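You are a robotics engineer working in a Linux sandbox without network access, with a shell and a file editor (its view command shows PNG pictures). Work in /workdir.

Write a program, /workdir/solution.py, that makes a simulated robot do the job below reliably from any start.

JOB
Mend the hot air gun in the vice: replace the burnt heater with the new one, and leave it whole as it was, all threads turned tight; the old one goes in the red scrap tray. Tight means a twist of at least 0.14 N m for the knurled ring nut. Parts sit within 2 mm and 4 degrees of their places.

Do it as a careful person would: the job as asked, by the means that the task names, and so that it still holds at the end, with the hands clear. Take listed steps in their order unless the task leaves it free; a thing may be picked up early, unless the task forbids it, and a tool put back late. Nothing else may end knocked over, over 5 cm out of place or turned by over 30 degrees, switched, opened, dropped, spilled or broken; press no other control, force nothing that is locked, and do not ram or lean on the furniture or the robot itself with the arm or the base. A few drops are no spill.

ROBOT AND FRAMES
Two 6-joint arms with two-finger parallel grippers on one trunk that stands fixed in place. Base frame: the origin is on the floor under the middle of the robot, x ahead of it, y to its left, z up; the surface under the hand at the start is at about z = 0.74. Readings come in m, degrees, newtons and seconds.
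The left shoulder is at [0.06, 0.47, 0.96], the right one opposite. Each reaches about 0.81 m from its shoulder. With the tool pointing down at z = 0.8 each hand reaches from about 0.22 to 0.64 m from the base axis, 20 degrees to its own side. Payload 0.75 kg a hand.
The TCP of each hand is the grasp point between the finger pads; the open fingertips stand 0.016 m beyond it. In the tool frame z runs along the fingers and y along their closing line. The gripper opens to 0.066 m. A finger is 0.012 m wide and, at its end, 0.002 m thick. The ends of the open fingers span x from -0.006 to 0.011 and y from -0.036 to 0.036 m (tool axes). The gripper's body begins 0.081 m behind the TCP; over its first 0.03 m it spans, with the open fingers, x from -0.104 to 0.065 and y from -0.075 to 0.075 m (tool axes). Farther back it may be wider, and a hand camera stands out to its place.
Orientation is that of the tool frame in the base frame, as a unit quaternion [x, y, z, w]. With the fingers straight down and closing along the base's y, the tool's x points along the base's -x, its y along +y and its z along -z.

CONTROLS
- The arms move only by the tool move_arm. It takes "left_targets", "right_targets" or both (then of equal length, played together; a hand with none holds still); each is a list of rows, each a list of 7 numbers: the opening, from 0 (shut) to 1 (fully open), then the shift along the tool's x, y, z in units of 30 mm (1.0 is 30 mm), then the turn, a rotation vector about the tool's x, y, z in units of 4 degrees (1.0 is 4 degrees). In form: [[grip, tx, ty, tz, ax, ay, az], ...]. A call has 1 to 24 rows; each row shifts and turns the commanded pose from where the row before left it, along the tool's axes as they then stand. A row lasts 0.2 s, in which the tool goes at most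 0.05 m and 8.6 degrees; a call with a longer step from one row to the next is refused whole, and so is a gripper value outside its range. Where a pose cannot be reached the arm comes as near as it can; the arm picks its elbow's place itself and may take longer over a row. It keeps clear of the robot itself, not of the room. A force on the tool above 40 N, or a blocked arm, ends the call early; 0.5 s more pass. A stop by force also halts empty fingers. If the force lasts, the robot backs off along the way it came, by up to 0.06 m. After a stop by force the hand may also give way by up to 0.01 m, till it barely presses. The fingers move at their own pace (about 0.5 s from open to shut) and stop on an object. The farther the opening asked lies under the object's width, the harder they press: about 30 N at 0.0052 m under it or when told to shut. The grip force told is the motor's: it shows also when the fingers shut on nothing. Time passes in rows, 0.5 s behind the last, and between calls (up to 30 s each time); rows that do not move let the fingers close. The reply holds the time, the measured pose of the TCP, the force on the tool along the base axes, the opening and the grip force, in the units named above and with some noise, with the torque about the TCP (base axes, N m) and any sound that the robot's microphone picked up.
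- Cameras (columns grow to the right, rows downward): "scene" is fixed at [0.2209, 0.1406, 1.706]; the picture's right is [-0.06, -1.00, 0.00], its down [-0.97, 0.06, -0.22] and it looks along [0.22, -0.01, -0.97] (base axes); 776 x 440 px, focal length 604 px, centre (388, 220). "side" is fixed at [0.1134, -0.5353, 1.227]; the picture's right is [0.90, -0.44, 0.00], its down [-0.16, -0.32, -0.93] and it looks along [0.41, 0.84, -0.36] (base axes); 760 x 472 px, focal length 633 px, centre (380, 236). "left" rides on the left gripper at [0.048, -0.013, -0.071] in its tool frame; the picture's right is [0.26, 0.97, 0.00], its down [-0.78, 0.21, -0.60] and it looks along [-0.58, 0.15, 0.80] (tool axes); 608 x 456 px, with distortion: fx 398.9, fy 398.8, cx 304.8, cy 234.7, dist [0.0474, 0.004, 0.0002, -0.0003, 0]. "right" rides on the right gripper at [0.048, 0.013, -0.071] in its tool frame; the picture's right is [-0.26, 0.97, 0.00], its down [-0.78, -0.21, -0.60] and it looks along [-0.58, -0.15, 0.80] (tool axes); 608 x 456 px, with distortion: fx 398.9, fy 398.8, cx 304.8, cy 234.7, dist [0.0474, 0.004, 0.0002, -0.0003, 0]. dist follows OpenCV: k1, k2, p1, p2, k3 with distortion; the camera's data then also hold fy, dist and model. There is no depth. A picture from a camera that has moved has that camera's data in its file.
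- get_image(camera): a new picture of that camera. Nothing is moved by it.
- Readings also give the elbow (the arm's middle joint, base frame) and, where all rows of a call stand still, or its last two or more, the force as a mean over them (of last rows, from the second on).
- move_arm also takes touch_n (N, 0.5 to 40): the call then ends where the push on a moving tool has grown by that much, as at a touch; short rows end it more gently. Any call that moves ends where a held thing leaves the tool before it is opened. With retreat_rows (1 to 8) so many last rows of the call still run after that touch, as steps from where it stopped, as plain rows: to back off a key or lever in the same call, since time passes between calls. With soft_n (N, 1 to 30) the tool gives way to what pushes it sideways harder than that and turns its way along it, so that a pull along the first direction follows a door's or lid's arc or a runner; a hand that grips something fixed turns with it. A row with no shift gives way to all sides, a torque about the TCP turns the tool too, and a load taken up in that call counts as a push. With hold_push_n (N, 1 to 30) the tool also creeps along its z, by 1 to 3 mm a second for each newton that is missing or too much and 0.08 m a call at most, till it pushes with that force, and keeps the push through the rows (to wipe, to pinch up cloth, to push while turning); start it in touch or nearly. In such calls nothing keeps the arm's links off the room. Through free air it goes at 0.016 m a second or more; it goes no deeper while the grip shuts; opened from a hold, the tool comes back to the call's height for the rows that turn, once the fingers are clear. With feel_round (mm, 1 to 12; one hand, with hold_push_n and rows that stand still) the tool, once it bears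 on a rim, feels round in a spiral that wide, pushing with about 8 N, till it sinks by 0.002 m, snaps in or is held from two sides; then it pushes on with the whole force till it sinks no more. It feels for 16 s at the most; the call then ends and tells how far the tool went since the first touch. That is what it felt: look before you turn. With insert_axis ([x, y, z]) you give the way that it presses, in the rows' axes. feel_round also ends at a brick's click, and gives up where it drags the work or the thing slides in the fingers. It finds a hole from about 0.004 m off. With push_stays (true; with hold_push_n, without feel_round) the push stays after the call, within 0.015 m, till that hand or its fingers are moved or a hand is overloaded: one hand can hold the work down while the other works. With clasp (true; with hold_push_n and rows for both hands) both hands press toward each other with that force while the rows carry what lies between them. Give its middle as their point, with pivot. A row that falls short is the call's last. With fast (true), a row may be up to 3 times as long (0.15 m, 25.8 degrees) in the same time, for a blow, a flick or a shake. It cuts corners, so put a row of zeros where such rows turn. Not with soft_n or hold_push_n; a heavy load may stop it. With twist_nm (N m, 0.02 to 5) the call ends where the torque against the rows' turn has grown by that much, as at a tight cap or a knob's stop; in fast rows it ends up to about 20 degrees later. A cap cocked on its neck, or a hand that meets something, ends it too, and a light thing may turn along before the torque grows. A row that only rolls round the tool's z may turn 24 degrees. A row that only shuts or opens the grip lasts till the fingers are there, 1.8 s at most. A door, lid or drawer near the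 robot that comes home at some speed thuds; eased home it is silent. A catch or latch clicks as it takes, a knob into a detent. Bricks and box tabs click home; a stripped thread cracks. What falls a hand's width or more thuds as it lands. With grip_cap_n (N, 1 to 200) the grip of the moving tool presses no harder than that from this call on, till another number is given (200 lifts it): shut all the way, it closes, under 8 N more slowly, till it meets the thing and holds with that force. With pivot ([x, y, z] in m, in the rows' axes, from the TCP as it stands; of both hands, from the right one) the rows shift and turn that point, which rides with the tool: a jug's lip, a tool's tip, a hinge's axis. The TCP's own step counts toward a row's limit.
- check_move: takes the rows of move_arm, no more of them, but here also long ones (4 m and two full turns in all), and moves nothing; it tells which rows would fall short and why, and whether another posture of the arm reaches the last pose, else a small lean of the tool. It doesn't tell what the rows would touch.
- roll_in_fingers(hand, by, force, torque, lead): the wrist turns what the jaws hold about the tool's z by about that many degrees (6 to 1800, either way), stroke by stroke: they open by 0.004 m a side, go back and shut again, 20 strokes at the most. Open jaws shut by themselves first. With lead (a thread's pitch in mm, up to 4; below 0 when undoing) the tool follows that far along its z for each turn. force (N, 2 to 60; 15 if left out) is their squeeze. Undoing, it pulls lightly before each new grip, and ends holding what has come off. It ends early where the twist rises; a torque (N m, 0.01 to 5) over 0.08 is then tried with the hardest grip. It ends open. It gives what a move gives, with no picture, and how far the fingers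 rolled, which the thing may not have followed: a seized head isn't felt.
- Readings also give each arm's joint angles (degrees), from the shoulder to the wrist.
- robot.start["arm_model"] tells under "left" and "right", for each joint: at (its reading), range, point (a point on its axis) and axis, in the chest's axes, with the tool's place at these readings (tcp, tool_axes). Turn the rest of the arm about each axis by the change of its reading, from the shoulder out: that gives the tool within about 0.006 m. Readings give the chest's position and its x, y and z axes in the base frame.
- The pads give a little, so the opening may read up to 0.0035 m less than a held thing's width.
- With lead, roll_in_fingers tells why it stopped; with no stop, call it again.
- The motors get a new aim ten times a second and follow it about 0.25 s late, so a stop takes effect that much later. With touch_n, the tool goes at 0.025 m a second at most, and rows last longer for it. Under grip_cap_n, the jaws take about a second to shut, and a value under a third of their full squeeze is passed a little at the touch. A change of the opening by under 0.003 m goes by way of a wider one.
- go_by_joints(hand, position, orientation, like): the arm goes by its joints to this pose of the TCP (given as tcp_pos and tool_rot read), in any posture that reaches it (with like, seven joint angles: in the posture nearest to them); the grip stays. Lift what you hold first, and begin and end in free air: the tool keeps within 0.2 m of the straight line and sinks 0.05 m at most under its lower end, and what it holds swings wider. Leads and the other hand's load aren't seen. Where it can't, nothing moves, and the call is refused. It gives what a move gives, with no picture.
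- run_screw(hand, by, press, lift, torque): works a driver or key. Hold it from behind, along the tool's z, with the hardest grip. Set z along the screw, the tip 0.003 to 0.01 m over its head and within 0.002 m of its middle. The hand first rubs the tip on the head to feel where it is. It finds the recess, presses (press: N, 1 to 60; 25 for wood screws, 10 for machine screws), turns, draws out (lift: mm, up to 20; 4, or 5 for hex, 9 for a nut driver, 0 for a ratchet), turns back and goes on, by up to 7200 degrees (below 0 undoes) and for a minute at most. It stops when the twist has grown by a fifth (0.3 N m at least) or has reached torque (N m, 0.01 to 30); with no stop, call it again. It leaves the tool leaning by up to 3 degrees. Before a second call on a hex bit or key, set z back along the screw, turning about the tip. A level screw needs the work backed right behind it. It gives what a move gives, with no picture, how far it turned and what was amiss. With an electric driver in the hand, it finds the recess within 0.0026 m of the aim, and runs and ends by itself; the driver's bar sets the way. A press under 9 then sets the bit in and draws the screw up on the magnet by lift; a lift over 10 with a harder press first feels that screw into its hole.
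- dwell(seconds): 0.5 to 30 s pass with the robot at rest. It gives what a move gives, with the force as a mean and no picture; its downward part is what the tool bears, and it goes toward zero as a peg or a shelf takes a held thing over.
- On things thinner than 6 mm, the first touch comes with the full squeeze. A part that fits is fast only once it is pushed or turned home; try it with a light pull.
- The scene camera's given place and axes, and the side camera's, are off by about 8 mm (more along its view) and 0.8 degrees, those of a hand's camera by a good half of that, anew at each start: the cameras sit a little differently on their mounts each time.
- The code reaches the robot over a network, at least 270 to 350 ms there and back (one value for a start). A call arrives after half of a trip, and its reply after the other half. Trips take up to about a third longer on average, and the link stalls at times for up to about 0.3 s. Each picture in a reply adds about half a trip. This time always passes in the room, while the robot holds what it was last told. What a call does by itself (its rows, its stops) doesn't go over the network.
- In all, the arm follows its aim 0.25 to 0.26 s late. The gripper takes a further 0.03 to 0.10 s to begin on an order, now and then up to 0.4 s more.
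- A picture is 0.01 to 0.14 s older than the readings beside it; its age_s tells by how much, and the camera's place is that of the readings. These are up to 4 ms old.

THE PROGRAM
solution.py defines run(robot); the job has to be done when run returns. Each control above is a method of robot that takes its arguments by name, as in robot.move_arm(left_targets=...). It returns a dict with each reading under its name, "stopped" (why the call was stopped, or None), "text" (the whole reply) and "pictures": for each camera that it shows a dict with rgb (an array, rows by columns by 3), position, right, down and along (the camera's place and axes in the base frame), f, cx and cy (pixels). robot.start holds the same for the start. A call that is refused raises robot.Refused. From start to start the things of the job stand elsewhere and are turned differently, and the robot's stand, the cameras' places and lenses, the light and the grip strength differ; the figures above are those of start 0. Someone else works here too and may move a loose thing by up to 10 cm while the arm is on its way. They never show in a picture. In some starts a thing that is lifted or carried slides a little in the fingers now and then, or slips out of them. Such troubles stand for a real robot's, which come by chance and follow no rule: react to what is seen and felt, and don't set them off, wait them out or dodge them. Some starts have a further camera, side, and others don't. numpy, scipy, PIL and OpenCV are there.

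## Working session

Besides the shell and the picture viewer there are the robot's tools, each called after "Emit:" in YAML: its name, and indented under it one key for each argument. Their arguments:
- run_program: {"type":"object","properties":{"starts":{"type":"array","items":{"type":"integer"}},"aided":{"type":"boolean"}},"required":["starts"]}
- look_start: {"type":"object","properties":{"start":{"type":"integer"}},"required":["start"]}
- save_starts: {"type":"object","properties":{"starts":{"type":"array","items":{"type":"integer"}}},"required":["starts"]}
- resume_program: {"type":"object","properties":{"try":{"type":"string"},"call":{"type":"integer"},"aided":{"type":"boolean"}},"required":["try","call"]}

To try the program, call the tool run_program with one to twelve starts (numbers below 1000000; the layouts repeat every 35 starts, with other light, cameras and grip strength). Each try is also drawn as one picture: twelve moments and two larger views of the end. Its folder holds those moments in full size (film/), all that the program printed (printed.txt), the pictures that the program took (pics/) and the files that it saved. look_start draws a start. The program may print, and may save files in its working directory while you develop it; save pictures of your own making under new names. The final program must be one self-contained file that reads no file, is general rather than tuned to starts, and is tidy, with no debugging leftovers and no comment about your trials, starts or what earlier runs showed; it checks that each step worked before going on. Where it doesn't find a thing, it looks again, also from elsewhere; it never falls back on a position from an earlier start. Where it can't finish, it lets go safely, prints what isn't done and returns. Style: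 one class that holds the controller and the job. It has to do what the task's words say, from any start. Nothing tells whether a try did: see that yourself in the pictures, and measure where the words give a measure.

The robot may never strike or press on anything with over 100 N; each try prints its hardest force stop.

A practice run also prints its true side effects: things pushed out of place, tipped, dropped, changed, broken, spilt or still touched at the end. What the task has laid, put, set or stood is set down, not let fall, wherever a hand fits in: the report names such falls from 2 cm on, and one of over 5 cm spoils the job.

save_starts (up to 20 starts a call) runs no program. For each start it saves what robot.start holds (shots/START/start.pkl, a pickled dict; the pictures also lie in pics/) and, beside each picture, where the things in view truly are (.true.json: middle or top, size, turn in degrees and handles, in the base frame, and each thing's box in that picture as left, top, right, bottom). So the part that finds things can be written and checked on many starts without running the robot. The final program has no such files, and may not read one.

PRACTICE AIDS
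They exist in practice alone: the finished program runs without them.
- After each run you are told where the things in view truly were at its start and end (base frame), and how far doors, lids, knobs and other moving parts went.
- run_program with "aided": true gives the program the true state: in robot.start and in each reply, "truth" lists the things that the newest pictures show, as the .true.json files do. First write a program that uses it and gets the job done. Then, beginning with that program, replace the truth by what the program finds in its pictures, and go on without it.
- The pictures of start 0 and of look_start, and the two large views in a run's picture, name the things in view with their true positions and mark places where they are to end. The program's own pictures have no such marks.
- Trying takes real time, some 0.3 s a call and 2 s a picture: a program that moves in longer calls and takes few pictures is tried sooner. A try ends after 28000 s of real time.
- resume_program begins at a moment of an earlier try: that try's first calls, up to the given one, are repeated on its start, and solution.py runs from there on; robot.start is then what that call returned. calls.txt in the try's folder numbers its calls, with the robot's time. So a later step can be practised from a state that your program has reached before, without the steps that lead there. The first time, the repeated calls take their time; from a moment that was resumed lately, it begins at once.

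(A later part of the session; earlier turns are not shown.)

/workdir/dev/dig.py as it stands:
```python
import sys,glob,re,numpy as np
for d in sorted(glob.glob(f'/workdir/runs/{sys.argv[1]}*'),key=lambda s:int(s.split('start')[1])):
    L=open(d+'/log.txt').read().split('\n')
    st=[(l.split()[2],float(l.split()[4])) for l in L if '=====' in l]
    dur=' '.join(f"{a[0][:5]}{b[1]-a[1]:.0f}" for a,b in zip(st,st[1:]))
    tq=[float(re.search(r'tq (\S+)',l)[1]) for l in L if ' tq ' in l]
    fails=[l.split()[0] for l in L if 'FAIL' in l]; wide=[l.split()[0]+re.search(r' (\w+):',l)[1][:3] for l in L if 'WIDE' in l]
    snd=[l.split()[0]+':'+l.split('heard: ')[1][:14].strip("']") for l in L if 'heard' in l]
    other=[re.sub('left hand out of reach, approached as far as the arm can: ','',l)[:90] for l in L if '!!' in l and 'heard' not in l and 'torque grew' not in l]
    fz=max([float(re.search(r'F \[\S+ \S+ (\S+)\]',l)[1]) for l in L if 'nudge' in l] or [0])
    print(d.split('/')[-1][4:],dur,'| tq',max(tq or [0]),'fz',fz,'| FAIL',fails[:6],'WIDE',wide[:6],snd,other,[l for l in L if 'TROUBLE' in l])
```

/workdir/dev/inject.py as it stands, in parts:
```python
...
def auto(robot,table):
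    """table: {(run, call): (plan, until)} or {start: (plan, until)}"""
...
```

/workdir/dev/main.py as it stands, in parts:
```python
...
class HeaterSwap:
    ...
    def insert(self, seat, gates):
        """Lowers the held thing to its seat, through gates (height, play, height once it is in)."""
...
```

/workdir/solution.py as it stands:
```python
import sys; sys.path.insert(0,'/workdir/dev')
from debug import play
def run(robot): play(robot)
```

Emit:
run_program:
  starts: [50020,61041,72062,83083,94104,105125,216146,327167,438188,549209,660230,771251]

```text
start 50020: the program ran to its end; ended at 582 s after 251 calls; force stops 0; side effects: none; picture: runs/043_start50020/film.png
truly, at the start (base frame, m): steel heater tube middle [0.505, 0.155, 0.891], turned -90.0 degrees; new heater middle [0.47, 0.02, 0.782], turned -115.0 degrees; knurled ring nut middle [0.505, 0.155, 0.85], turned -90.0 degrees; scrap top [0.515, 0.325, 0.744], turned -87.0 degrees; earpiece middle [0.423, -0.113, 0.754], turned -95.0 degrees; main camera middle [0.423, -0.175, 0.755], turned -84.0 degrees; red scrap tray middle [0.515, 0.325, 0.754], turned -87.0 degrees; wide camera middle [0.483, -0.113, 0.755], turned -98.0 degrees; heater stand middle [0.47, 0.02, 0.753], turned -115.0 degrees; main board middle [0.483, -0.171, 0.754], turned -87.0 degrees; small parts board middle [0.495, -0.175, 0.746], turned -90.0 degrees; copper shield can middle [0.483, -0.233, 0.752], turned -94.0 degrees; main board cover middle [0.555, -0.145, 0.752], turned -93.0 degrees
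truly, at the end (base frame, m): steel heater tube middle [0.505, 0.155, 0.891], turned -86.0 degrees; new heater middle [0.505, 0.155, 0.871], turned -89.0 degrees; knurled ring nut middle [0.505, 0.155, 0.85], turned -9.0 degrees; burnt heater middle [0.507, 0.33, 0.753], turned -177.0 degrees; scrap top [0.515, 0.325, 0.744], turned -87.0 degrees; front camera middle [0.423, -0.233, 0.754], turned -86.0 degrees; red scrap tray middle [0.515, 0.325, 0.754], turned -87.0 degrees; main camera middle [0.423, -0.175, 0.755], turned -84.0 degrees; copper shield can middle [0.483, -0.233, 0.752], turned -94.0 degrees; empty phone frame middle [0.515, -0.4, 0.754], turned -90.0 degrees; main board middle [0.483, -0.171, 0.754], turned -87.0 degrees; earpiece middle [0.423, -0.113, 0.754], turned -95.0 degrees; small parts board middle [0.495, -0.175, 0.746], turned -90.0 degrees; vibration motor middle [0.555, -0.225, 0.754], turned -90.0 degrees; wide camera middle [0.483, -0.113, 0.755], turned -98.0 degrees
Done.

start 61041: the program ran to its end; ended at 621 s after 251 calls; force stops 0; side effects: none; picture: runs/043_start61041/film.png
truly, at the start (base frame, m): steel heater tube middle [0.505, 0.155, 0.891], turned -90.0 degrees; new heater middle [0.46, -0.002, 0.782], turned -75.0 degrees; knurled ring nut middle [0.505, 0.155, 0.85], turned -90.0 degrees; scrap top [0.515, 0.325, 0.744], turned -87.0 degrees; earpiece middle [0.423, -0.113, 0.754], turned -95.0 degrees; heater stand middle [0.46, -0.002, 0.753], turned -75.0 degrees; main camera middle [0.423, -0.175, 0.755], turned -84.0 degrees; wide camera middle [0.483, -0.113, 0.755], turned -98.0 degrees; main board middle [0.483, -0.171, 0.754], turned -87.0 degrees; front camera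 middle [0.423, -0.233, 0.754], turned -86.0 degrees; small parts board middle [0.495, -0.175, 0.746], turned -90.0 degrees; red scrap tray middle [0.515, 0.325, 0.754], turned -87.0 degrees; main board cover middle [0.555, -0.145, 0.752], turned -93.0 degrees; copper shield can middle [0.483, -0.233, 0.752], turned -94.0 degrees; vibration motor middle [0.555, -0.225, 0.754], turned -90.0 degrees
truly, at the end (base frame, m): steel heater tube middle [0.504, 0.155, 0.891], turned -87.0 degrees; new heater middle [0.505, 0.155, 0.871], turned -91.0 degrees; knurled ring nut middle [0.505, 0.155, 0.85], turned 105.0 degrees; front camera middle [0.423, -0.233, 0.754], turned -86.0 degrees; red scrap tray middle [0.515, 0.325, 0.754], turned -87.0 degrees; main camera middle [0.423, -0.175, 0.755], turned -84.0 degrees; copper shield can middle [0.483, -0.233, 0.752], turned -94.0 degrees; empty phone frame middle [0.515, -0.4, 0.754], turned -90.0 degrees; main board middle [0.483, -0.171, 0.754], turned -87.0 degrees; earpiece middle [0.423, -0.113, 0.754], turned -95.0 degrees; small parts board middle [0.495, -0.175, 0.746], turned -90.0 degrees; vibration motor middle [0.555, -0.225, 0.754], turned -90.0 degrees; wide camera middle [0.483, -0.113, 0.755], turned -98.0 degrees
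Done.

start 72062: the program ran to its end; ended at 568 s after 258 calls; force stops 0; side effects: none; picture: runs/043_start72062/film.png
truly, at the start (base frame, m): steel heater tube middle [0.405, 0.105, 0.891], turned -90.0 degrees; new heater middle [0.393, -0.015, 0.782], turned -69.0 degrees; knurled ring nut middle [0.405, 0.105, 0.85], turned -90.0 degrees; scrap top [0.415, 0.275, 0.744], turned -87.0 degrees; heater stand middle [0.393, -0.015, 0.753], turned -69.0 degrees; wide camera middle [0.383, -0.163, 0.755], turned -98.0 degrees; earpiece middle [0.323, -0.163, 0.754], turned -95.0 degrees; main board middle [0.383, -0.221, 0.754], turned -87.0 degrees; main board cover middle [0.455, -0.195, 0.752], turned -93.0 degrees; main camera middle [0.323, -0.225, 0.755], turned -84.0 degrees; small parts board middle [0.395, -0.225, 0.746], turned -90.0 degrees; red scrap tray middle [0.415, 0.275, 0.754], turned -87.0 degrees; front camera middle [0.323, -0.283, 0.754], turned -86.0 degrees; copper shield can middle [0.383, -0.283, 0.752], turned -94.0 degrees; vibration motor middle [0.455, -0.275, 0.754], turned -90.0 degrees; hot air gun leaflet middle [0.687, 0.187, 0.873], turned -72.0 degrees
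truly, at the end (base frame, m): steel heater tube middle [0.405, 0.105, 0.891], turned -133.0 degrees; new heater middle [0.405, 0.105, 0.871], turned -91.0 degrees; knurled ring nut middle [0.405, 0.105, 0.85], turned 51.0 degrees; burnt heater middle [0.414, 0.28, 0.753], turned -178.0 degrees; scrap top [0.415, 0.275, 0.744], turned -87.0 degrees; front camera middle [0.323, -0.283, 0.754], turned -86.0 degrees; red scrap tray middle [0.415, 0.275, 0.754], turned -87.0 degrees; main camera middle [0.323, -0.225, 0.755], turned -84.0 degrees; copper shield can middle [0.383, -0.283, 0.752], turned -94.0 degrees; main board middle [0.383, -0.221, 0.754], turned -87.0 degrees; empty phone frame middle [0.415, -0.45, 0.754], turned -90.0 degrees; earpiece middle [0.323, -0.163, 0.754], turned -95.0 degrees; small parts board middle [0.395, -0.225, 0.746], turned -90.0 degrees; vibration motor middle [0.455, -0.275, 0.754], turned -90.0 degrees; wide camera middle [0.383, -0.163, 0.755], turned -98.0 degrees; main board cover middle [0.455, -0.195, 0.752], turned -93.0 degrees
Done.

start 83083: the program ran to its end; ended at 563 s after 245 calls; force stops 0; side effects: none; picture: runs/043_start83083/film.png
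truly, at the start (base frame, m): steel heater tube middle [0.455, 0.105, 0.891], turned -90.0 degrees; new heater middle [0.365, -0.065, 0.782], turned -81.0 degrees; knurled ring nut middle [0.455, 0.105, 0.85], turned -90.0 degrees; scrap top [0.465, 0.275, 0.744], turned -87.0 degrees; red scrap tray middle [0.465, 0.275, 0.754], turned -87.0 degrees; heater stand middle [0.365, -0.065, 0.753], turned -81.0 degrees; earpiece middle [0.373, -0.163, 0.754], turned -95.0 degrees; wide camera middle [0.433, -0.163, 0.755], turned -98.0 degrees; main camera middle [0.373, -0.225, 0.755], turned -84.0 degrees; main board middle [0.433, -0.221, 0.754], turned -87.0 degrees; small parts board middle [0.445, -0.225, 0.746], turned -90.0 degrees; front camera middle [0.373, -0.283, 0.754], turned -86.0 degrees; main board cover middle [0.505, -0.195, 0.752], turned -93.0 degrees; copper shield can middle [0.433, -0.283, 0.752], turned -94.0 degrees
truly, at the end (base frame, m): steel heater tube middle [0.455, 0.105, 0.891], turned -73.0 degrees; new heater middle [0.455, 0.105, 0.871], turned -91.0 degrees; knurled ring nut middle [0.455, 0.105, 0.85], turned 119.0 degrees; burnt heater middle [0.463, 0.278, 0.753], turned -178.0 degrees; scrap top [0.465, 0.275, 0.744], turned -87.0 degrees; front camera middle [0.373, -0.283, 0.754], turned -86.0 degrees; main camera middle [0.373, -0.225, 0.755], turned -84.0 degrees; red scrap tray middle [0.465, 0.275, 0.754], turned -87.0 degrees; copper shield can middle [0.433, -0.283, 0.752], turned -94.0 degrees; main board middle [0.433, -0.221, 0.754], turned -87.0 degrees; earpiece middle [0.373, -0.163, 0.754], turned -95.0 degrees; empty phone frame middle [0.465, -0.45, 0.754], turned -90.0 degrees; small parts board middle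 [0.445, -0.225, 0.746], turned -90.0 degrees; vibration motor middle [0.505, -0.275, 0.754], turned -90.0 degrees; wide camera middle [0.433, -0.163, 0.755], turned -98.0 degrees; main board cover middle [0.505, -0.195, 0.752], turned -93.0 degrees
Done.

start 94104: the program ran to its end; ended at 624 s after 246 calls; force stops 0; side effects: none; picture: runs/043_start94104/film.png
truly, at the start (base frame, m): steel heater tube middle [0.505, 0.105, 0.891], turned -90.0 degrees; new heater middle [0.405, 0.032, 0.782], turned -112.0 degrees; knurled ring nut middle [0.505, 0.105, 0.85], turned -90.0 degrees; scrap top [0.515, 0.275, 0.744], turned -87.0 degrees; red scrap tray middle [0.515, 0.275, 0.754], turned -87.0 degrees; heater stand middle [0.405, 0.032, 0.753], turned -112.0 degrees; earpiece middle [0.423, -0.163, 0.754], turned -95.0 degrees; wide camera middle [0.483, -0.163, 0.755], turned -98.0 degrees; main camera middle [0.423, -0.225, 0.755], turned -84.0 degrees; main board middle [0.483, -0.221, 0.754], turned -87.0 degrees; front camera middle [0.423, -0.283, 0.754], turned -86.0 degrees; small parts board middle [0.495, -0.225, 0.746], turned -90.0 degrees
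truly, at the end (base frame, m): steel heater tube middle [0.505, 0.105, 0.891], turned -84.0 degrees; new heater middle [0.505, 0.105, 0.871], turned -89.0 degrees; knurled ring nut middle [0.505, 0.105, 0.85], turned 41.0 degrees; burnt heater middle [0.509, 0.277, 0.753], turned -178.0 degrees; scrap top [0.515, 0.275, 0.744], turned -87.0 degrees; front camera middle [0.423, -0.283, 0.754], turned -86.0 degrees; main camera middle [0.423, -0.225, 0.755], turned -84.0 degrees; red scrap tray middle [0.515, 0.275, 0.754], turned -87.0 degrees; copper shield can middle [0.483, -0.283, 0.752], turned -94.0 degrees; earpiece middle [0.423, -0.163, 0.754], turned -95.0 degrees; main board middle [0.483, -0.221, 0.754], turned -87.0 degrees; empty phone frame middle [0.515, -0.45, 0.754], turned -90.0 degrees; small parts board middle [0.495, -0.225, 0.746], turned -90.0 degrees; wide camera middle [0.483, -0.163, 0.755], turned -98.0 degrees; vibration motor middle [0.555, -0.275, 0.754], turned -90.0 degrees; heater stand middle [0.405, 0.032, 0.753], turned -112.0 degrees
Done.

start 105125: the program ran to its end; ended at 607 s after 258 calls; force stops 0; side effects: none; picture: runs/043_start105125/film.png
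truly, at the start (base frame, m): steel heater tube middle [0.455, 0.105, 0.891], turned -90.0 degrees; new heater middle [0.395, -0.067, 0.782], turned -79.0 degrees; knurled ring nut middle [0.455, 0.105, 0.85], turned -90.0 degrees; scrap top [0.465, 0.275, 0.744], turned -87.0 degrees; heater stand middle [0.395, -0.067, 0.753], turned -79.0 degrees; earpiece middle [0.373, -0.163, 0.754], turned -95.0 degrees; wide camera middle [0.433, -0.163, 0.755], turned -98.0 degrees; main camera middle [0.373, -0.225, 0.755], turned -84.0 degrees; red scrap tray middle [0.465, 0.275, 0.754], turned -87.0 degrees; main board middle [0.433, -0.221, 0.754], turned -87.0 degrees; small parts board middle [0.445, -0.225, 0.746], turned -90.0 degrees; main board cover middle [0.505, -0.195, 0.752], turned -93.0 degrees; front camera middle [0.373, -0.283, 0.754], turned -86.0 degrees; copper shield can middle [0.433, -0.283, 0.752], turned -94.0 degrees; hot air gun leaflet middle [0.666, 0.123, 0.873], turned -90.0 degrees
truly, at the end (base frame, m): steel heater tube middle [0.454, 0.105, 0.891], turned -88.0 degrees; new heater middle [0.455, 0.105, 0.871], turned -90.0 degrees; knurled ring nut middle [0.455, 0.105, 0.85], turned 43.0 degrees; burnt heater middle [0.463, 0.28, 0.753], turned -177.0 degrees; scrap top [0.465, 0.275, 0.744], turned -87.0 degrees; front camera middle [0.373, -0.283, 0.754], turned -86.0 degrees; main camera middle [0.373, -0.225, 0.755], turned -84.0 degrees; red scrap tray middle [0.465, 0.275, 0.754], turned -87.0 degrees; copper shield can middle [0.433, -0.283, 0.752], turned -94.0 degrees; main board middle [0.433, -0.221, 0.754], turned -87.0 degrees; earpiece middle [0.373, -0.163, 0.754], turned -95.0 degrees; empty phone frame middle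 [0.465, -0.45, 0.754], turned -90.0 degrees; small parts board middle [0.445, -0.225, 0.746], turned -90.0 degrees; vibration motor middle [0.505, -0.275, 0.754], turned -90.0 degrees; wide camera middle [0.433, -0.163, 0.755], turned -98.0 degrees; main board cover middle [0.505, -0.195, 0.752], turned -93.0 degrees
Done.

start 216146: the program ran to its end; ended at 589 s after 255 calls; force stops 0; side effects: none; picture: runs/043_start216146/film.png
truly, at the start (base frame, m): steel heater tube middle [0.455, 0.155, 0.891], turned -90.0 degrees; new heater middle [0.375, 0.029, 0.782], turned -91.0 degrees; knurled ring nut middle [0.455, 0.155, 0.85], turned -90.0 degrees; scrap top [0.465, 0.325, 0.744], turned -87.0 degrees; earpiece middle [0.373, -0.113, 0.754], turned -95.0 degrees; heater stand middle [0.375, 0.029, 0.753], turned -91.0 degrees; main camera middle [0.373, -0.175, 0.755], turned -84.0 degrees; wide camera middle [0.433, -0.113, 0.755], turned -98.0 degrees; main board middle [0.433, -0.171, 0.754], turned -87.0 degrees; front camera middle [0.373, -0.233, 0.754], turned -86.0 degrees; red scrap tray middle [0.465, 0.325, 0.754], turned -87.0 degrees; small parts board middle [0.445, -0.175, 0.746], turned -90.0 degrees; main board cover middle [0.505, -0.145, 0.752], turned -93.0 degrees; copper shield can middle [0.433, -0.233, 0.752], turned -94.0 degrees; vibration motor middle [0.505, -0.225, 0.754], turned -90.0 degrees
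truly, at the end (base frame, m): steel heater tube middle [0.455, 0.155, 0.891], turned -126.0 degrees; new heater middle [0.455, 0.155, 0.871], turned -90.0 degrees; knurled ring nut middle [0.455, 0.155, 0.85], turned 66.0 degrees; burnt heater middle [0.457, 0.329, 0.753], turned -177.0 degrees; scrap top [0.465, 0.325, 0.744], turned -87.0 degrees; red scrap tray middle [0.465, 0.325, 0.754], turned -87.0 degrees; front camera middle [0.373, -0.233, 0.754], turned -86.0 degrees; main camera middle [0.373, -0.175, 0.755], turned -84.0 degrees; copper shield can middle [0.433, -0.233, 0.752], turned -94.0 degrees; empty phone frame middle [0.465, -0.4, 0.754], turned -90.0 degrees; main board middle [0.433, -0.171, 0.754], turned -87.0 degrees; earpiece middle [0.373, -0.113, 0.754], turned -95.0 degrees; small parts board middle [0.445, -0.175, 0.746], turned -90.0 degrees; wide camera middle [0.433, -0.113, 0.755], turned -98.0 degrees; main board cover middle [0.505, -0.145, 0.752], turned -93.0 degrees; heater stand middle [0.375, 0.029, 0.753], turned -91.0 degrees
Done.

start 327167: the program ran to its end; ended at 533 s after 243 calls; force stops 0; side effects: none; picture: runs/043_start327167/film.png
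truly, at the start (base frame, m): steel heater tube middle [0.405, 0.205, 0.891], turned -90.0 degrees; new heater middle [0.375, 0.037, 0.782], turned -103.0 degrees; knurled ring nut middle [0.405, 0.205, 0.85], turned -90.0 degrees; scrap top [0.415, 0.375, 0.744], turned -87.0 degrees; earpiece middle [0.323, -0.063, 0.754], turned -95.0 degrees; heater stand middle [0.375, 0.037, 0.753], turned -103.0 degrees; wide camera middle [0.383, -0.063, 0.755], turned -98.0 degrees; main camera middle [0.323, -0.125, 0.755], turned -84.0 degrees; main board middle [0.383, -0.121, 0.754], turned -87.0 degrees; small parts board middle [0.395, -0.125, 0.746], turned -90.0 degrees; front camera middle [0.323, -0.183, 0.754], turned -86.0 degrees; main board cover middle [0.455, -0.095, 0.752], turned -93.0 degrees; copper shield can middle [0.383, -0.183, 0.752], turned -94.0 degrees; vibration motor middle [0.455, -0.175, 0.754], turned -90.0 degrees; red scrap tray middle [0.415, 0.375, 0.754], turned -87.0 degrees
truly, at the end (base frame, m): steel heater tube middle [0.404, 0.205, 0.891], turned -90.0 degrees; new heater middle [0.405, 0.205, 0.871], turned -90.0 degrees; knurled ring nut middle [0.405, 0.205, 0.85], turned 101.0 degrees; burnt heater middle [0.409, 0.377, 0.753], turned -177.0 degrees; scrap top [0.415, 0.375, 0.744], turned -87.0 degrees; red scrap tray middle [0.415, 0.375, 0.754], turned -87.0 degrees; empty phone frame middle [0.415, -0.35, 0.754], turned -90.0 degrees; front camera middle [0.323, -0.183, 0.754], turned -86.0 degrees; copper shield can middle [0.383, -0.183, 0.752], turned -94.0 degrees; main camera middle [0.323, -0.125, 0.755], turned -84.0 degrees; vibration motor middle [0.455, -0.175, 0.754], turned -90.0 degrees; main board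 middle [0.383, -0.121, 0.754], turned -87.0 degrees; battery parts board middle [0.395, -0.575, 0.746], turned -90.0 degrees; small parts board middle [0.395, -0.125, 0.746], turned -90.0 degrees; earpiece middle [0.323, -0.063, 0.754], turned -95.0 degrees; wide camera middle [0.383, -0.063, 0.755], turned -98.0 degrees
Done.

start 438188: the program ran to its end; ended at 516 s after 229 calls; force stops 0; side effects: none; picture: runs/043_start438188/film.png
truly, at the start (base frame, m): steel heater tube middle [0.505, 0.155, 0.891], turned -90.0 degrees; new heater middle [0.45, 0.011, 0.782], turned -69.0 degrees; knurled ring nut middle [0.505, 0.155, 0.85], turned -90.0 degrees; scrap top [0.515, 0.325, 0.744], turned -87.0 degrees; earpiece middle [0.423, -0.113, 0.754], turned -95.0 degrees; red scrap tray middle [0.515, 0.325, 0.754], turned -87.0 degrees; main camera middle [0.423, -0.175, 0.755], turned -84.0 degrees; heater stand middle [0.45, 0.011, 0.753], turned -69.0 degrees; wide camera middle [0.483, -0.113, 0.755], turned -98.0 degrees; front camera middle [0.423, -0.233, 0.754], turned -86.0 degrees; main board middle [0.483, -0.171, 0.754], turned -87.0 degrees; small parts board middle [0.495, -0.175, 0.746], turned -90.0 degrees; copper shield can middle [0.483, -0.233, 0.752], turned -94.0 degrees; main board cover middle [0.555, -0.145, 0.752], turned -93.0 degrees
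truly, at the end (base frame, m): steel heater tube middle [0.504, 0.155, 0.891], turned -85.0 degrees; new heater middle [0.505, 0.155, 0.871], turned -91.0 degrees; knurled ring nut middle [0.505, 0.155, 0.85], turned 107.0 degrees; burnt heater middle [0.507, 0.328, 0.753], turned -177.0 degrees; scrap top [0.515, 0.325, 0.744], turned -87.0 degrees; red scrap tray middle [0.515, 0.325, 0.754], turned -87.0 degrees; front camera middle [0.423, -0.233, 0.754], turned -86.0 degrees; main camera middle [0.423, -0.175, 0.755], turned -84.0 degrees; copper shield can middle [0.483, -0.233, 0.752], turned -94.0 degrees; empty phone frame middle [0.515, -0.4, 0.754], turned -90.0 degrees; main board middle [0.483, -0.171, 0.754], turned -87.0 degrees; earpiece middle [0.423, -0.113, 0.754], turned -95.0 degrees; small parts board middle [0.495, -0.175, 0.746], turned -90.0 degrees; vibration motor middle [0.555, -0.225, 0.754], turned -90.0 degrees; wide camera middle [0.483, -0.113, 0.755], turned -98.0 degrees
Done.

start 549209: the program ran to its end; ended at 509 s after 234 calls; force stops 0; side effects: none; picture: runs/043_start549209/film.png
truly, at the start (base frame, m): steel heater tube middle [0.505, 0.105, 0.891], turned -90.0 degrees; new heater middle [0.405, 0.032, 0.782], turned -112.0 degrees; knurled ring nut middle [0.505, 0.105, 0.85], turned -90.0 degrees; scrap top [0.515, 0.275, 0.744], turned -87.0 degrees; heater stand middle [0.405, 0.032, 0.753], turned -112.0 degrees; earpiece middle [0.423, -0.163, 0.754], turned -95.0 degrees; wide camera middle [0.483, -0.163, 0.755], turned -98.0 degrees; main camera middle [0.423, -0.225, 0.755], turned -84.0 degrees; main board middle [0.483, -0.221, 0.754], turned -87.0 degrees; small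 parts board middle [0.495, -0.225, 0.746], turned -90.0 degrees; front camera middle [0.423, -0.283, 0.754], turned -86.0 degrees; main board cover middle [0.555, -0.195, 0.752], turned -93.0 degrees; red scrap tray middle [0.515, 0.275, 0.754], turned -87.0 degrees
truly, at the end (base frame, m): steel heater tube middle [0.504, 0.105, 0.891], turned -87.0 degrees; new heater middle [0.505, 0.105, 0.871], turned -89.0 degrees; knurled ring nut middle [0.505, 0.105, 0.85], turned 103.0 degrees; burnt heater middle [0.508, 0.275, 0.753], turned -178.0 degrees; scrap top [0.515, 0.275, 0.744], turned -87.0 degrees; front camera middle [0.423, -0.283, 0.754], turned -86.0 degrees; main camera middle [0.423, -0.225, 0.755], turned -84.0 degrees; red scrap tray middle [0.515, 0.275, 0.754], turned -87.0 degrees; copper shield can middle [0.483, -0.283, 0.752], turned -94.0 degrees; earpiece middle [0.423, -0.163, 0.754], turned -95.0 degrees; main board middle [0.483, -0.221, 0.754], turned -87.0 degrees; empty phone frame middle [0.515, -0.45, 0.754], turned -90.0 degrees; small parts board middle [0.495, -0.225, 0.746], turned -90.0 degrees; wide camera middle [0.483, -0.163, 0.755], turned -98.0 degrees; vibration motor middle [0.555, -0.275, 0.754], turned -90.0 degrees; heater stand middle [0.405, 0.032, 0.753], turned -112.0 degrees
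Done.

start 660230: the program ran to its end; ended at 572 s after 254 calls; force stops 0; side effects: none; picture: runs/043_start660230/film.png
truly, at the start (base frame, m): steel heater tube middle [0.455, 0.105, 0.891], turned -90.0 degrees; new heater middle [0.432, -0.039, 0.782], turned -100.0 degrees; knurled ring nut middle [0.455, 0.105, 0.85], turned -90.0 degrees; scrap top [0.465, 0.275, 0.744], turned -87.0 degrees; earpiece middle [0.373, -0.163, 0.754], turned -95.0 degrees; heater stand middle [0.432, -0.039, 0.753], turned -100.0 degrees; wide camera middle [0.433, -0.163, 0.755], turned -98.0 degrees; main camera middle [0.373, -0.225, 0.755], turned -84.0 degrees; main board middle [0.433, -0.221, 0.754], turned -87.0 degrees; small parts board middle [0.445, -0.225, 0.746], turned -90.0 degrees; main board cover middle [0.505, -0.195, 0.752], turned -93.0 degrees; front camera middle [0.373, -0.283, 0.754], turned -86.0 degrees; copper shield can middle [0.433, -0.283, 0.752], turned -94.0 degrees; red scrap tray middle [0.465, 0.275, 0.754], turned -87.0 degrees; vibration motor middle [0.505, -0.275, 0.754], turned -90.0 degrees
truly, at the end (base frame, m): steel heater tube middle [0.455, 0.105, 0.891], turned -88.0 degrees; new heater middle [0.455, 0.105, 0.871], turned -90.0 degrees; knurled ring nut middle [0.455, 0.105, 0.85], turned 105.0 degrees; burnt heater middle [0.456, 0.276, 0.753], turned -177.0 degrees; scrap top [0.465, 0.275, 0.744], turned -87.0 degrees; front camera middle [0.373, -0.283, 0.754], turned -86.0 degrees; main camera middle [0.373, -0.225, 0.755], turned -84.0 degrees; red scrap tray middle [0.465, 0.275, 0.754], turned -87.0 degrees; copper shield can middle [0.433, -0.283, 0.752], turned -94.0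 degrees; main board middle [0.433, -0.221, 0.754], turned -87.0 degrees; earpiece middle [0.373, -0.163, 0.754], turned -95.0 degrees; empty phone frame middle [0.465, -0.45, 0.754], turned -90.0 degrees; small parts board middle [0.445, -0.225, 0.746], turned -90.0 degrees; wide camera middle [0.433, -0.163, 0.755], turned -98.0 degrees; vibration motor middle [0.505, -0.275, 0.754], turned -90.0 degrees; main board cover middle [0.505, -0.195, 0.752], turned -93.0 degrees
Done.

start 771251: the program ran to its end; ended at 593 s after 248 calls; force stops 0; side effects: none; picture: runs/043_start771251/film.png
truly, at the start (base frame, m): steel heater tube middle [0.505, 0.155, 0.891], turned -90.0 degrees; new heater middle [0.439, 0.015, 0.782], turned -123.0 degrees; knurled ring nut middle [0.505, 0.155, 0.85], turned -90.0 degrees; scrap top [0.515, 0.325, 0.744], turned -87.0 degrees; heater stand middle [0.439, 0.015, 0.753], turned -123.0 degrees; earpiece middle [0.423, -0.113, 0.754], turned -95.0 degrees; wide camera middle [0.483, -0.113, 0.755], turned -98.0 degrees; main camera middle [0.423, -0.175, 0.755], turned -84.0 degrees; red scrap tray middle [0.515, 0.325, 0.754], turned -87.0 degrees; main board middle [0.483, -0.171, 0.754], turned -87.0 degrees; small parts board middle [0.495, -0.175, 0.746], turned -90.0 degrees; front camera middle [0.423, -0.233, 0.754], turned -86.0 degrees; main board cover middle [0.555, -0.145, 0.752], turned -93.0 degrees; copper shield can middle [0.483, -0.233, 0.752], turned -94.0 degrees
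truly, at the end (base frame, m): steel heater tube middle [0.505, 0.155, 0.891], turned -89.0 degrees; new heater middle [0.505, 0.155, 0.871], turned -90.0 degrees; knurled ring nut middle [0.505, 0.155, 0.85], turned 103.0 degrees; burnt heater middle [0.505, 0.329, 0.753], turned -177.0 degrees; scrap top [0.516, 0.325, 0.744], turned -87.0 degrees; front camera middle [0.423, -0.233, 0.754], turned -86.0 degrees; red scrap tray middle [0.516, 0.325, 0.754], turned -87.0 degrees; main camera middle [0.423, -0.175, 0.755], turned -84.0 degrees; copper shield can middle [0.483, -0.233, 0.752], turned -94.0 degrees; empty phone frame middle [0.515, -0.4, 0.754], turned -90.0 degrees; main board middle [0.483, -0.171, 0.754], turned -87.0 degrees; small parts board middle [0.495, -0.175, 0.746], turned -90.0 degrees; wide camera middle [0.483, -0.113, 0.755], turned -98.0 degrees
Done.
```

```bash
cd /workdir; python3 dev/dig.py 043 | cut -c1-300; for s in 50020 94104 105125 660230; do echo == $s; grep -E "roll|=====|nut:" runs/043_start$s/log.txt | sed -n '/tighten_nut/,$p' | grep -E "roll" | awk '{printf "%s/%s/%s ", $4,$6,$9}' | cut -c1-900; echo; done
```

```text
start50020 surve45 undo_77 park_45 scrap53 fit_n94 refit145 tight117 | tq 0.4 fz 4.1 | FAIL [] WIDE ['87tra', '172tub', '184tub', '193tub'] ['81:pop', '135:snap'] [] []
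start61041 surve45 undo_81 park_40 scrap56 fit_n83 refit180 tight131 | tq 0.45 fz 3.8 | FAIL [] WIDE ['84old', '185tub'] ['80:pop', '126:snap'] [] []
start72062 surve46 undo_79 park_46 scrap54 fit_n87 refit127 tight122 | tq 0.5 fz 5.8 | FAIL [] WIDE ['68tub', '196tub'] ['86:pop', '137:snap'] [] []
start83083 surve42 undo_85 park_44 scrap53 fit_n85 refit128 tight121 | tq 0.42 fz 6.4 | FAIL [] WIDE ['189tub'] ['81:pop', '129:snap'] [] []
start94104 surve39 undo_87 park_41 scrap62 fit_n68 refit184 tight136 | tq 0.45 fz 9.5 | FAIL [] WIDE [] ['53:pop', '79:snap', '80:pop', '122:snap'] [] []
start105125 surve46 undo_86 park_46 scrap58 fit_n97 refit160 tight108 | tq 0.54 fz 3.8 | FAIL [] WIDE ['197tub', '204tub'] ['56:pop', '86:snap', '87:pop', '141:snap'] [] []
start216146 surve39 undo_86 park_38 scrap53 fit_n92 refit139 tight135 | tq 0.4 fz 12.0 | FAIL [] WIDE ['148tub', '178tub'] ['77:pop', '128:snap'] [] []
start327167 surve45 undo_72 park_33 scrap51 fit_n82 refit127 tight118 | tq 0.57 fz 3.6 | FAIL [] WIDE ['80old'] ['76:pop', '126:snap'] [] []
start438188 surve41 undo_77 park_35 scrap50 fit_n80 refit117 tight110 | tq 0.44 fz 8.8 | FAIL [] WIDE ['101new'] ['76:pop', '122:snap'] [] []
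start549209 surve38 undo_75 park_35 scrap53 fit_n67 refit121 tight112 | tq 0.61 fz 10.0 | FAIL [] WIDE [] ['75:pop', '119:snap'] [] []
start660230 surve46 undo_80 park_40 scrap56 fit_n90 refit119 tight134 | tq 0.39 fz 3.5 | FAIL [] WIDE ['85old', '149tub'] ['81:pop', '133:snap'] [] []
start771251 surve36 undo_75 park_42 scrap58 fit_n83 refit161 tight132 | tq 0.55 fz 4.0 | FAIL [] WIDE ['160tub', '185tub'] ['78:pop', '126:snap'] [] []
== 50020
w-16.7/0.04/z129.2 w-160.1/0.06/z128.7 w-17.0/0.09/z127.0 w-160.2/0.03/z126.2 w-17.0/0.05/z125.9 w-160.0/0.05/z125.6 w-17.2/0.01/z126.6 w-65.0/-0.26/z126.4 w-65.0/0.1/z126.4 w-67.7/0.26/z126.4 w-69.2/0.25/z126.4 w-70.6/0.22/z126.4 w-72.2/0.25/z126.4 w-73.6/0.26/z126.5 w-75.3/0.27/z126.5 w-76.4/0.35/z126.5 w-77.5/0.4/z126.6 

== 94104
w-21.1/0.04/z126.3 w-160.1/0.03/z125.6 w-19.4/0.04/z126.1 w-160.1/0.07/z125.4 w-21.6/0.04/z126.6 w-159.9/0.05/z126.1 w-20.4/-0.16/z121.0 w-20.5/0.19/z120.9 w-21.8/0.21/z120.9 w-23.3/0.23/z120.9 w-24.8/0.24/z120.9 w-26.0/0.28/z121.0 w-27.6/0.28/z120.9 w-29.1/0.26/z120.9 w-30.6/0.3/z120.9 w-31.6/0.26/z120.9 w-32.9/0.45/z120.9 

== 105125
w-19.8/0.05/z127.0 w-160.0/0.07/z126.6 w-19.5/0.04/z125.8 w-160.3/0.06/z125.3 w-21.2/0.0/z126.0 w-160.1/0.03/z125.4 w-14.6/-0.24/z124.0 w-14.4/0.12/z124.0 w-15.4/0.27/z124.1 w-16.6/0.24/z124.0 w-17.9/0.31/z124.1 w-19.6/0.19/z124.1 w-20.9/0.23/z124.1 w-22.5/0.25/z124.0 w-24.1/0.25/z124.1 w-24.5/0.54/z124.1 

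== 660230
w-16.6/0.09/z127.6 w-159.8/0.05/z127.1 w-16.4/0.1/z127.6 w-160.1/0.06/z126.9 w-16.4/0.08/z124.8 w-160.2/0.03/z124.4 w63.7/-0.24/z123.0 w63.9/0.09/z123.0 w61.6/0.23/z123.0 w59.9/0.26/z123.0 w58.3/0.25/z123.0 w57.1/0.27/z122.9 w55.8/0.29/z122.9 w53.9/0.27/z122.9 w52.5/0.3/z122.9 w51.1/0.3/z122.8 w49.6/0.26/z122.8 w48.2/0.28/z122.8 w47.3/0.39/z122.8 
```

View /workdir/runs/043_start61041/film.png

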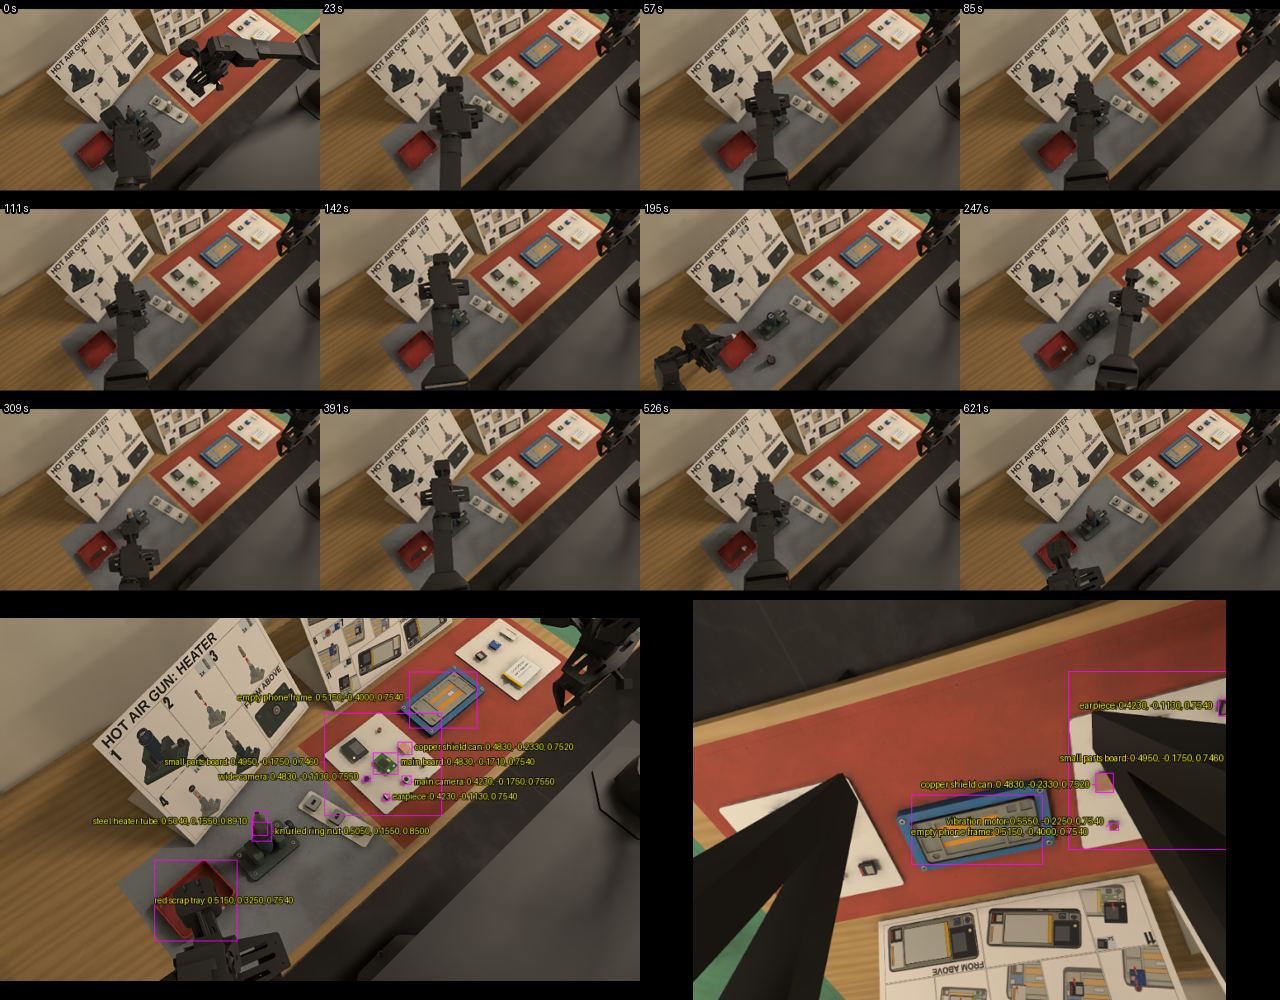

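```bash
cd /workdir; for r in 029 030 031 032 034 035 036; do f=$(ls -d runs/${r}_* | head -1); echo "$r: $(ls -d runs/${r}_* | sed 's/.*start//' | tr '\n' ' ')"; grep -v import $f/solution.py | cut -c1-260 | head -8; done
```

```text
029: 0 11 3 7 8 9 
def run(robot): auto(robot,{
 0:([('park_tube',1,.5)],['scrap_old']),
 3:([('park_tube',1,.8)],['scrap_old']),
 7:([('scrap_old',1,.25)],['fit_new']),
 8:([('scrap_old',1,.5)],['fit_new']),
 9:([('fit_new',1,.6)],['refit_tube']),
 11:([('fit_new',2,.5)],['refit_tube']),
 })
030: 7 
def run(robot): auto(robot,{
 ('029_start7',81):([],['fit_new']),
 ('029_start9',101):([],['refit_tube']),
 2:([('scrap_old','tray',(-.04,.07,15)),('fit_new','stand',(.03,-.08,-15)),('refit_tube','tube',(.02,-.08,0))],['tighten_nut']),
 4:([('scrap_old','tray',(.02,-.025,5)),('fit_new','stand',(-.025,.02,10)),('refit_tube','tube',(-.02,.02,0)),('refit_tube',2,.5)],['tighten_nut']),
 })
031: 9 
def run(robot): auto(robot,{
 ('029_start7',81):([],['fit_new']),
 ('029_start9',101):([],['refit_tube']),
 2:([('scrap_old','tray',(-.04,.07,15)),('fit_new','stand',(.03,-.08,-15)),('refit_tube','tube',(.02,-.08,0))],['tighten_nut']),
 4:([('scrap_old','tray',(.02,-.025,5)),('fit_new','stand',(-.025,.02,10)),('refit_tube','tube',(-.02,.02,0)),('refit_tube',2,.5)],['tighten_nut']),
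 })
032: 2 4 
def run(robot): auto(robot,{
 ('029_start7',81):([],['fit_new']),
 ('029_start9',101):([],['refit_tube']),
 2:([('scrap_old','tray',(-.04,.07,15)),('fit_new','stand',(.03,-.08,-15)),('refit_tube','tube',(.02,-.08,0))],['tighten_nut']),
 4:([('scrap_old','tray',(.02,-.025,5)),('fit_new','stand',(-.025,.02,10)),('refit_tube','tube',(-.02,.02,0)),('refit_tube',2,.5)],['tighten_nut']),
 })
034: 143 
class Stop(BaseException): pass
def run(robot):
    mv=robot.move_arm; cnt=[0]
    def short(t): return [l for l in t.split('\n') if l and not l.startswith(('right','chest','left_wrist','left_grasp','left_finger','left_tool','left_elbow'))]
    class R:
        start=robot.start; Refused=robot.Refused
        def get_image(s,**k): return robot.get_image(**k)
        def move_arm(s,**k):
035: 143 
def run(robot):
    def probe(J):
        arm=J.arms['left']; A=J.aims['left']
        def rows(path):
            out=[]; a=J.aims['left']
            for T in path:
                c=unstep(inv(a)@T); out.append([1.0,*(c[:3]/.03),*(c[3:]/DEG/4)]); a=T
            return np.array(out).tolist()
036: 143 
def run(robot):
    if robot.start['clock']==0: return play(robot)
    def go(J):
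        J.__dict__.update(pickle.load(open('/workdir/runs/033_start143/v/87.pkl','rb'))[0])
        J.grasp('new',.03); J.picture(); J.release('stand'); J.back_off()
        q=np.radians([54.5,65.5,12.3,3.7,103,-.9])
        for k in range(3):
            J.drive(q); J.set_gap(.06); J.go(J.vantage(J.where('new')[:3,3],.3))
```

```bash
cd /workdir; cat > solution.py <<'E'
import sys; sys.path.insert(0,'/workdir/dev')
from inject import auto
def run(robot): auto(robot,{
 1:([('park_tube',1,.6)],['scrap_old']),
 6:([('scrap_old',1,.35)],['fit_new']),
 13:([('scrap_old',1,.9)],['fit_new']),
 20:([('fit_new',1,.3)],['refit_tube']),
 23:([('fit_new',0,.9)],['refit_tube']),
 25:([('refit_tube',1,.5)],['tighten_nut']),
 30:([('scrap_old','tray',(-.07,.06,-20)),('refit_tube','tube',(.0,-.09,0))],['tighten_nut']),
 31:([('refit_tube',0,.9)],['tighten_nut']),
 })
E
```

```text
(no output)
```

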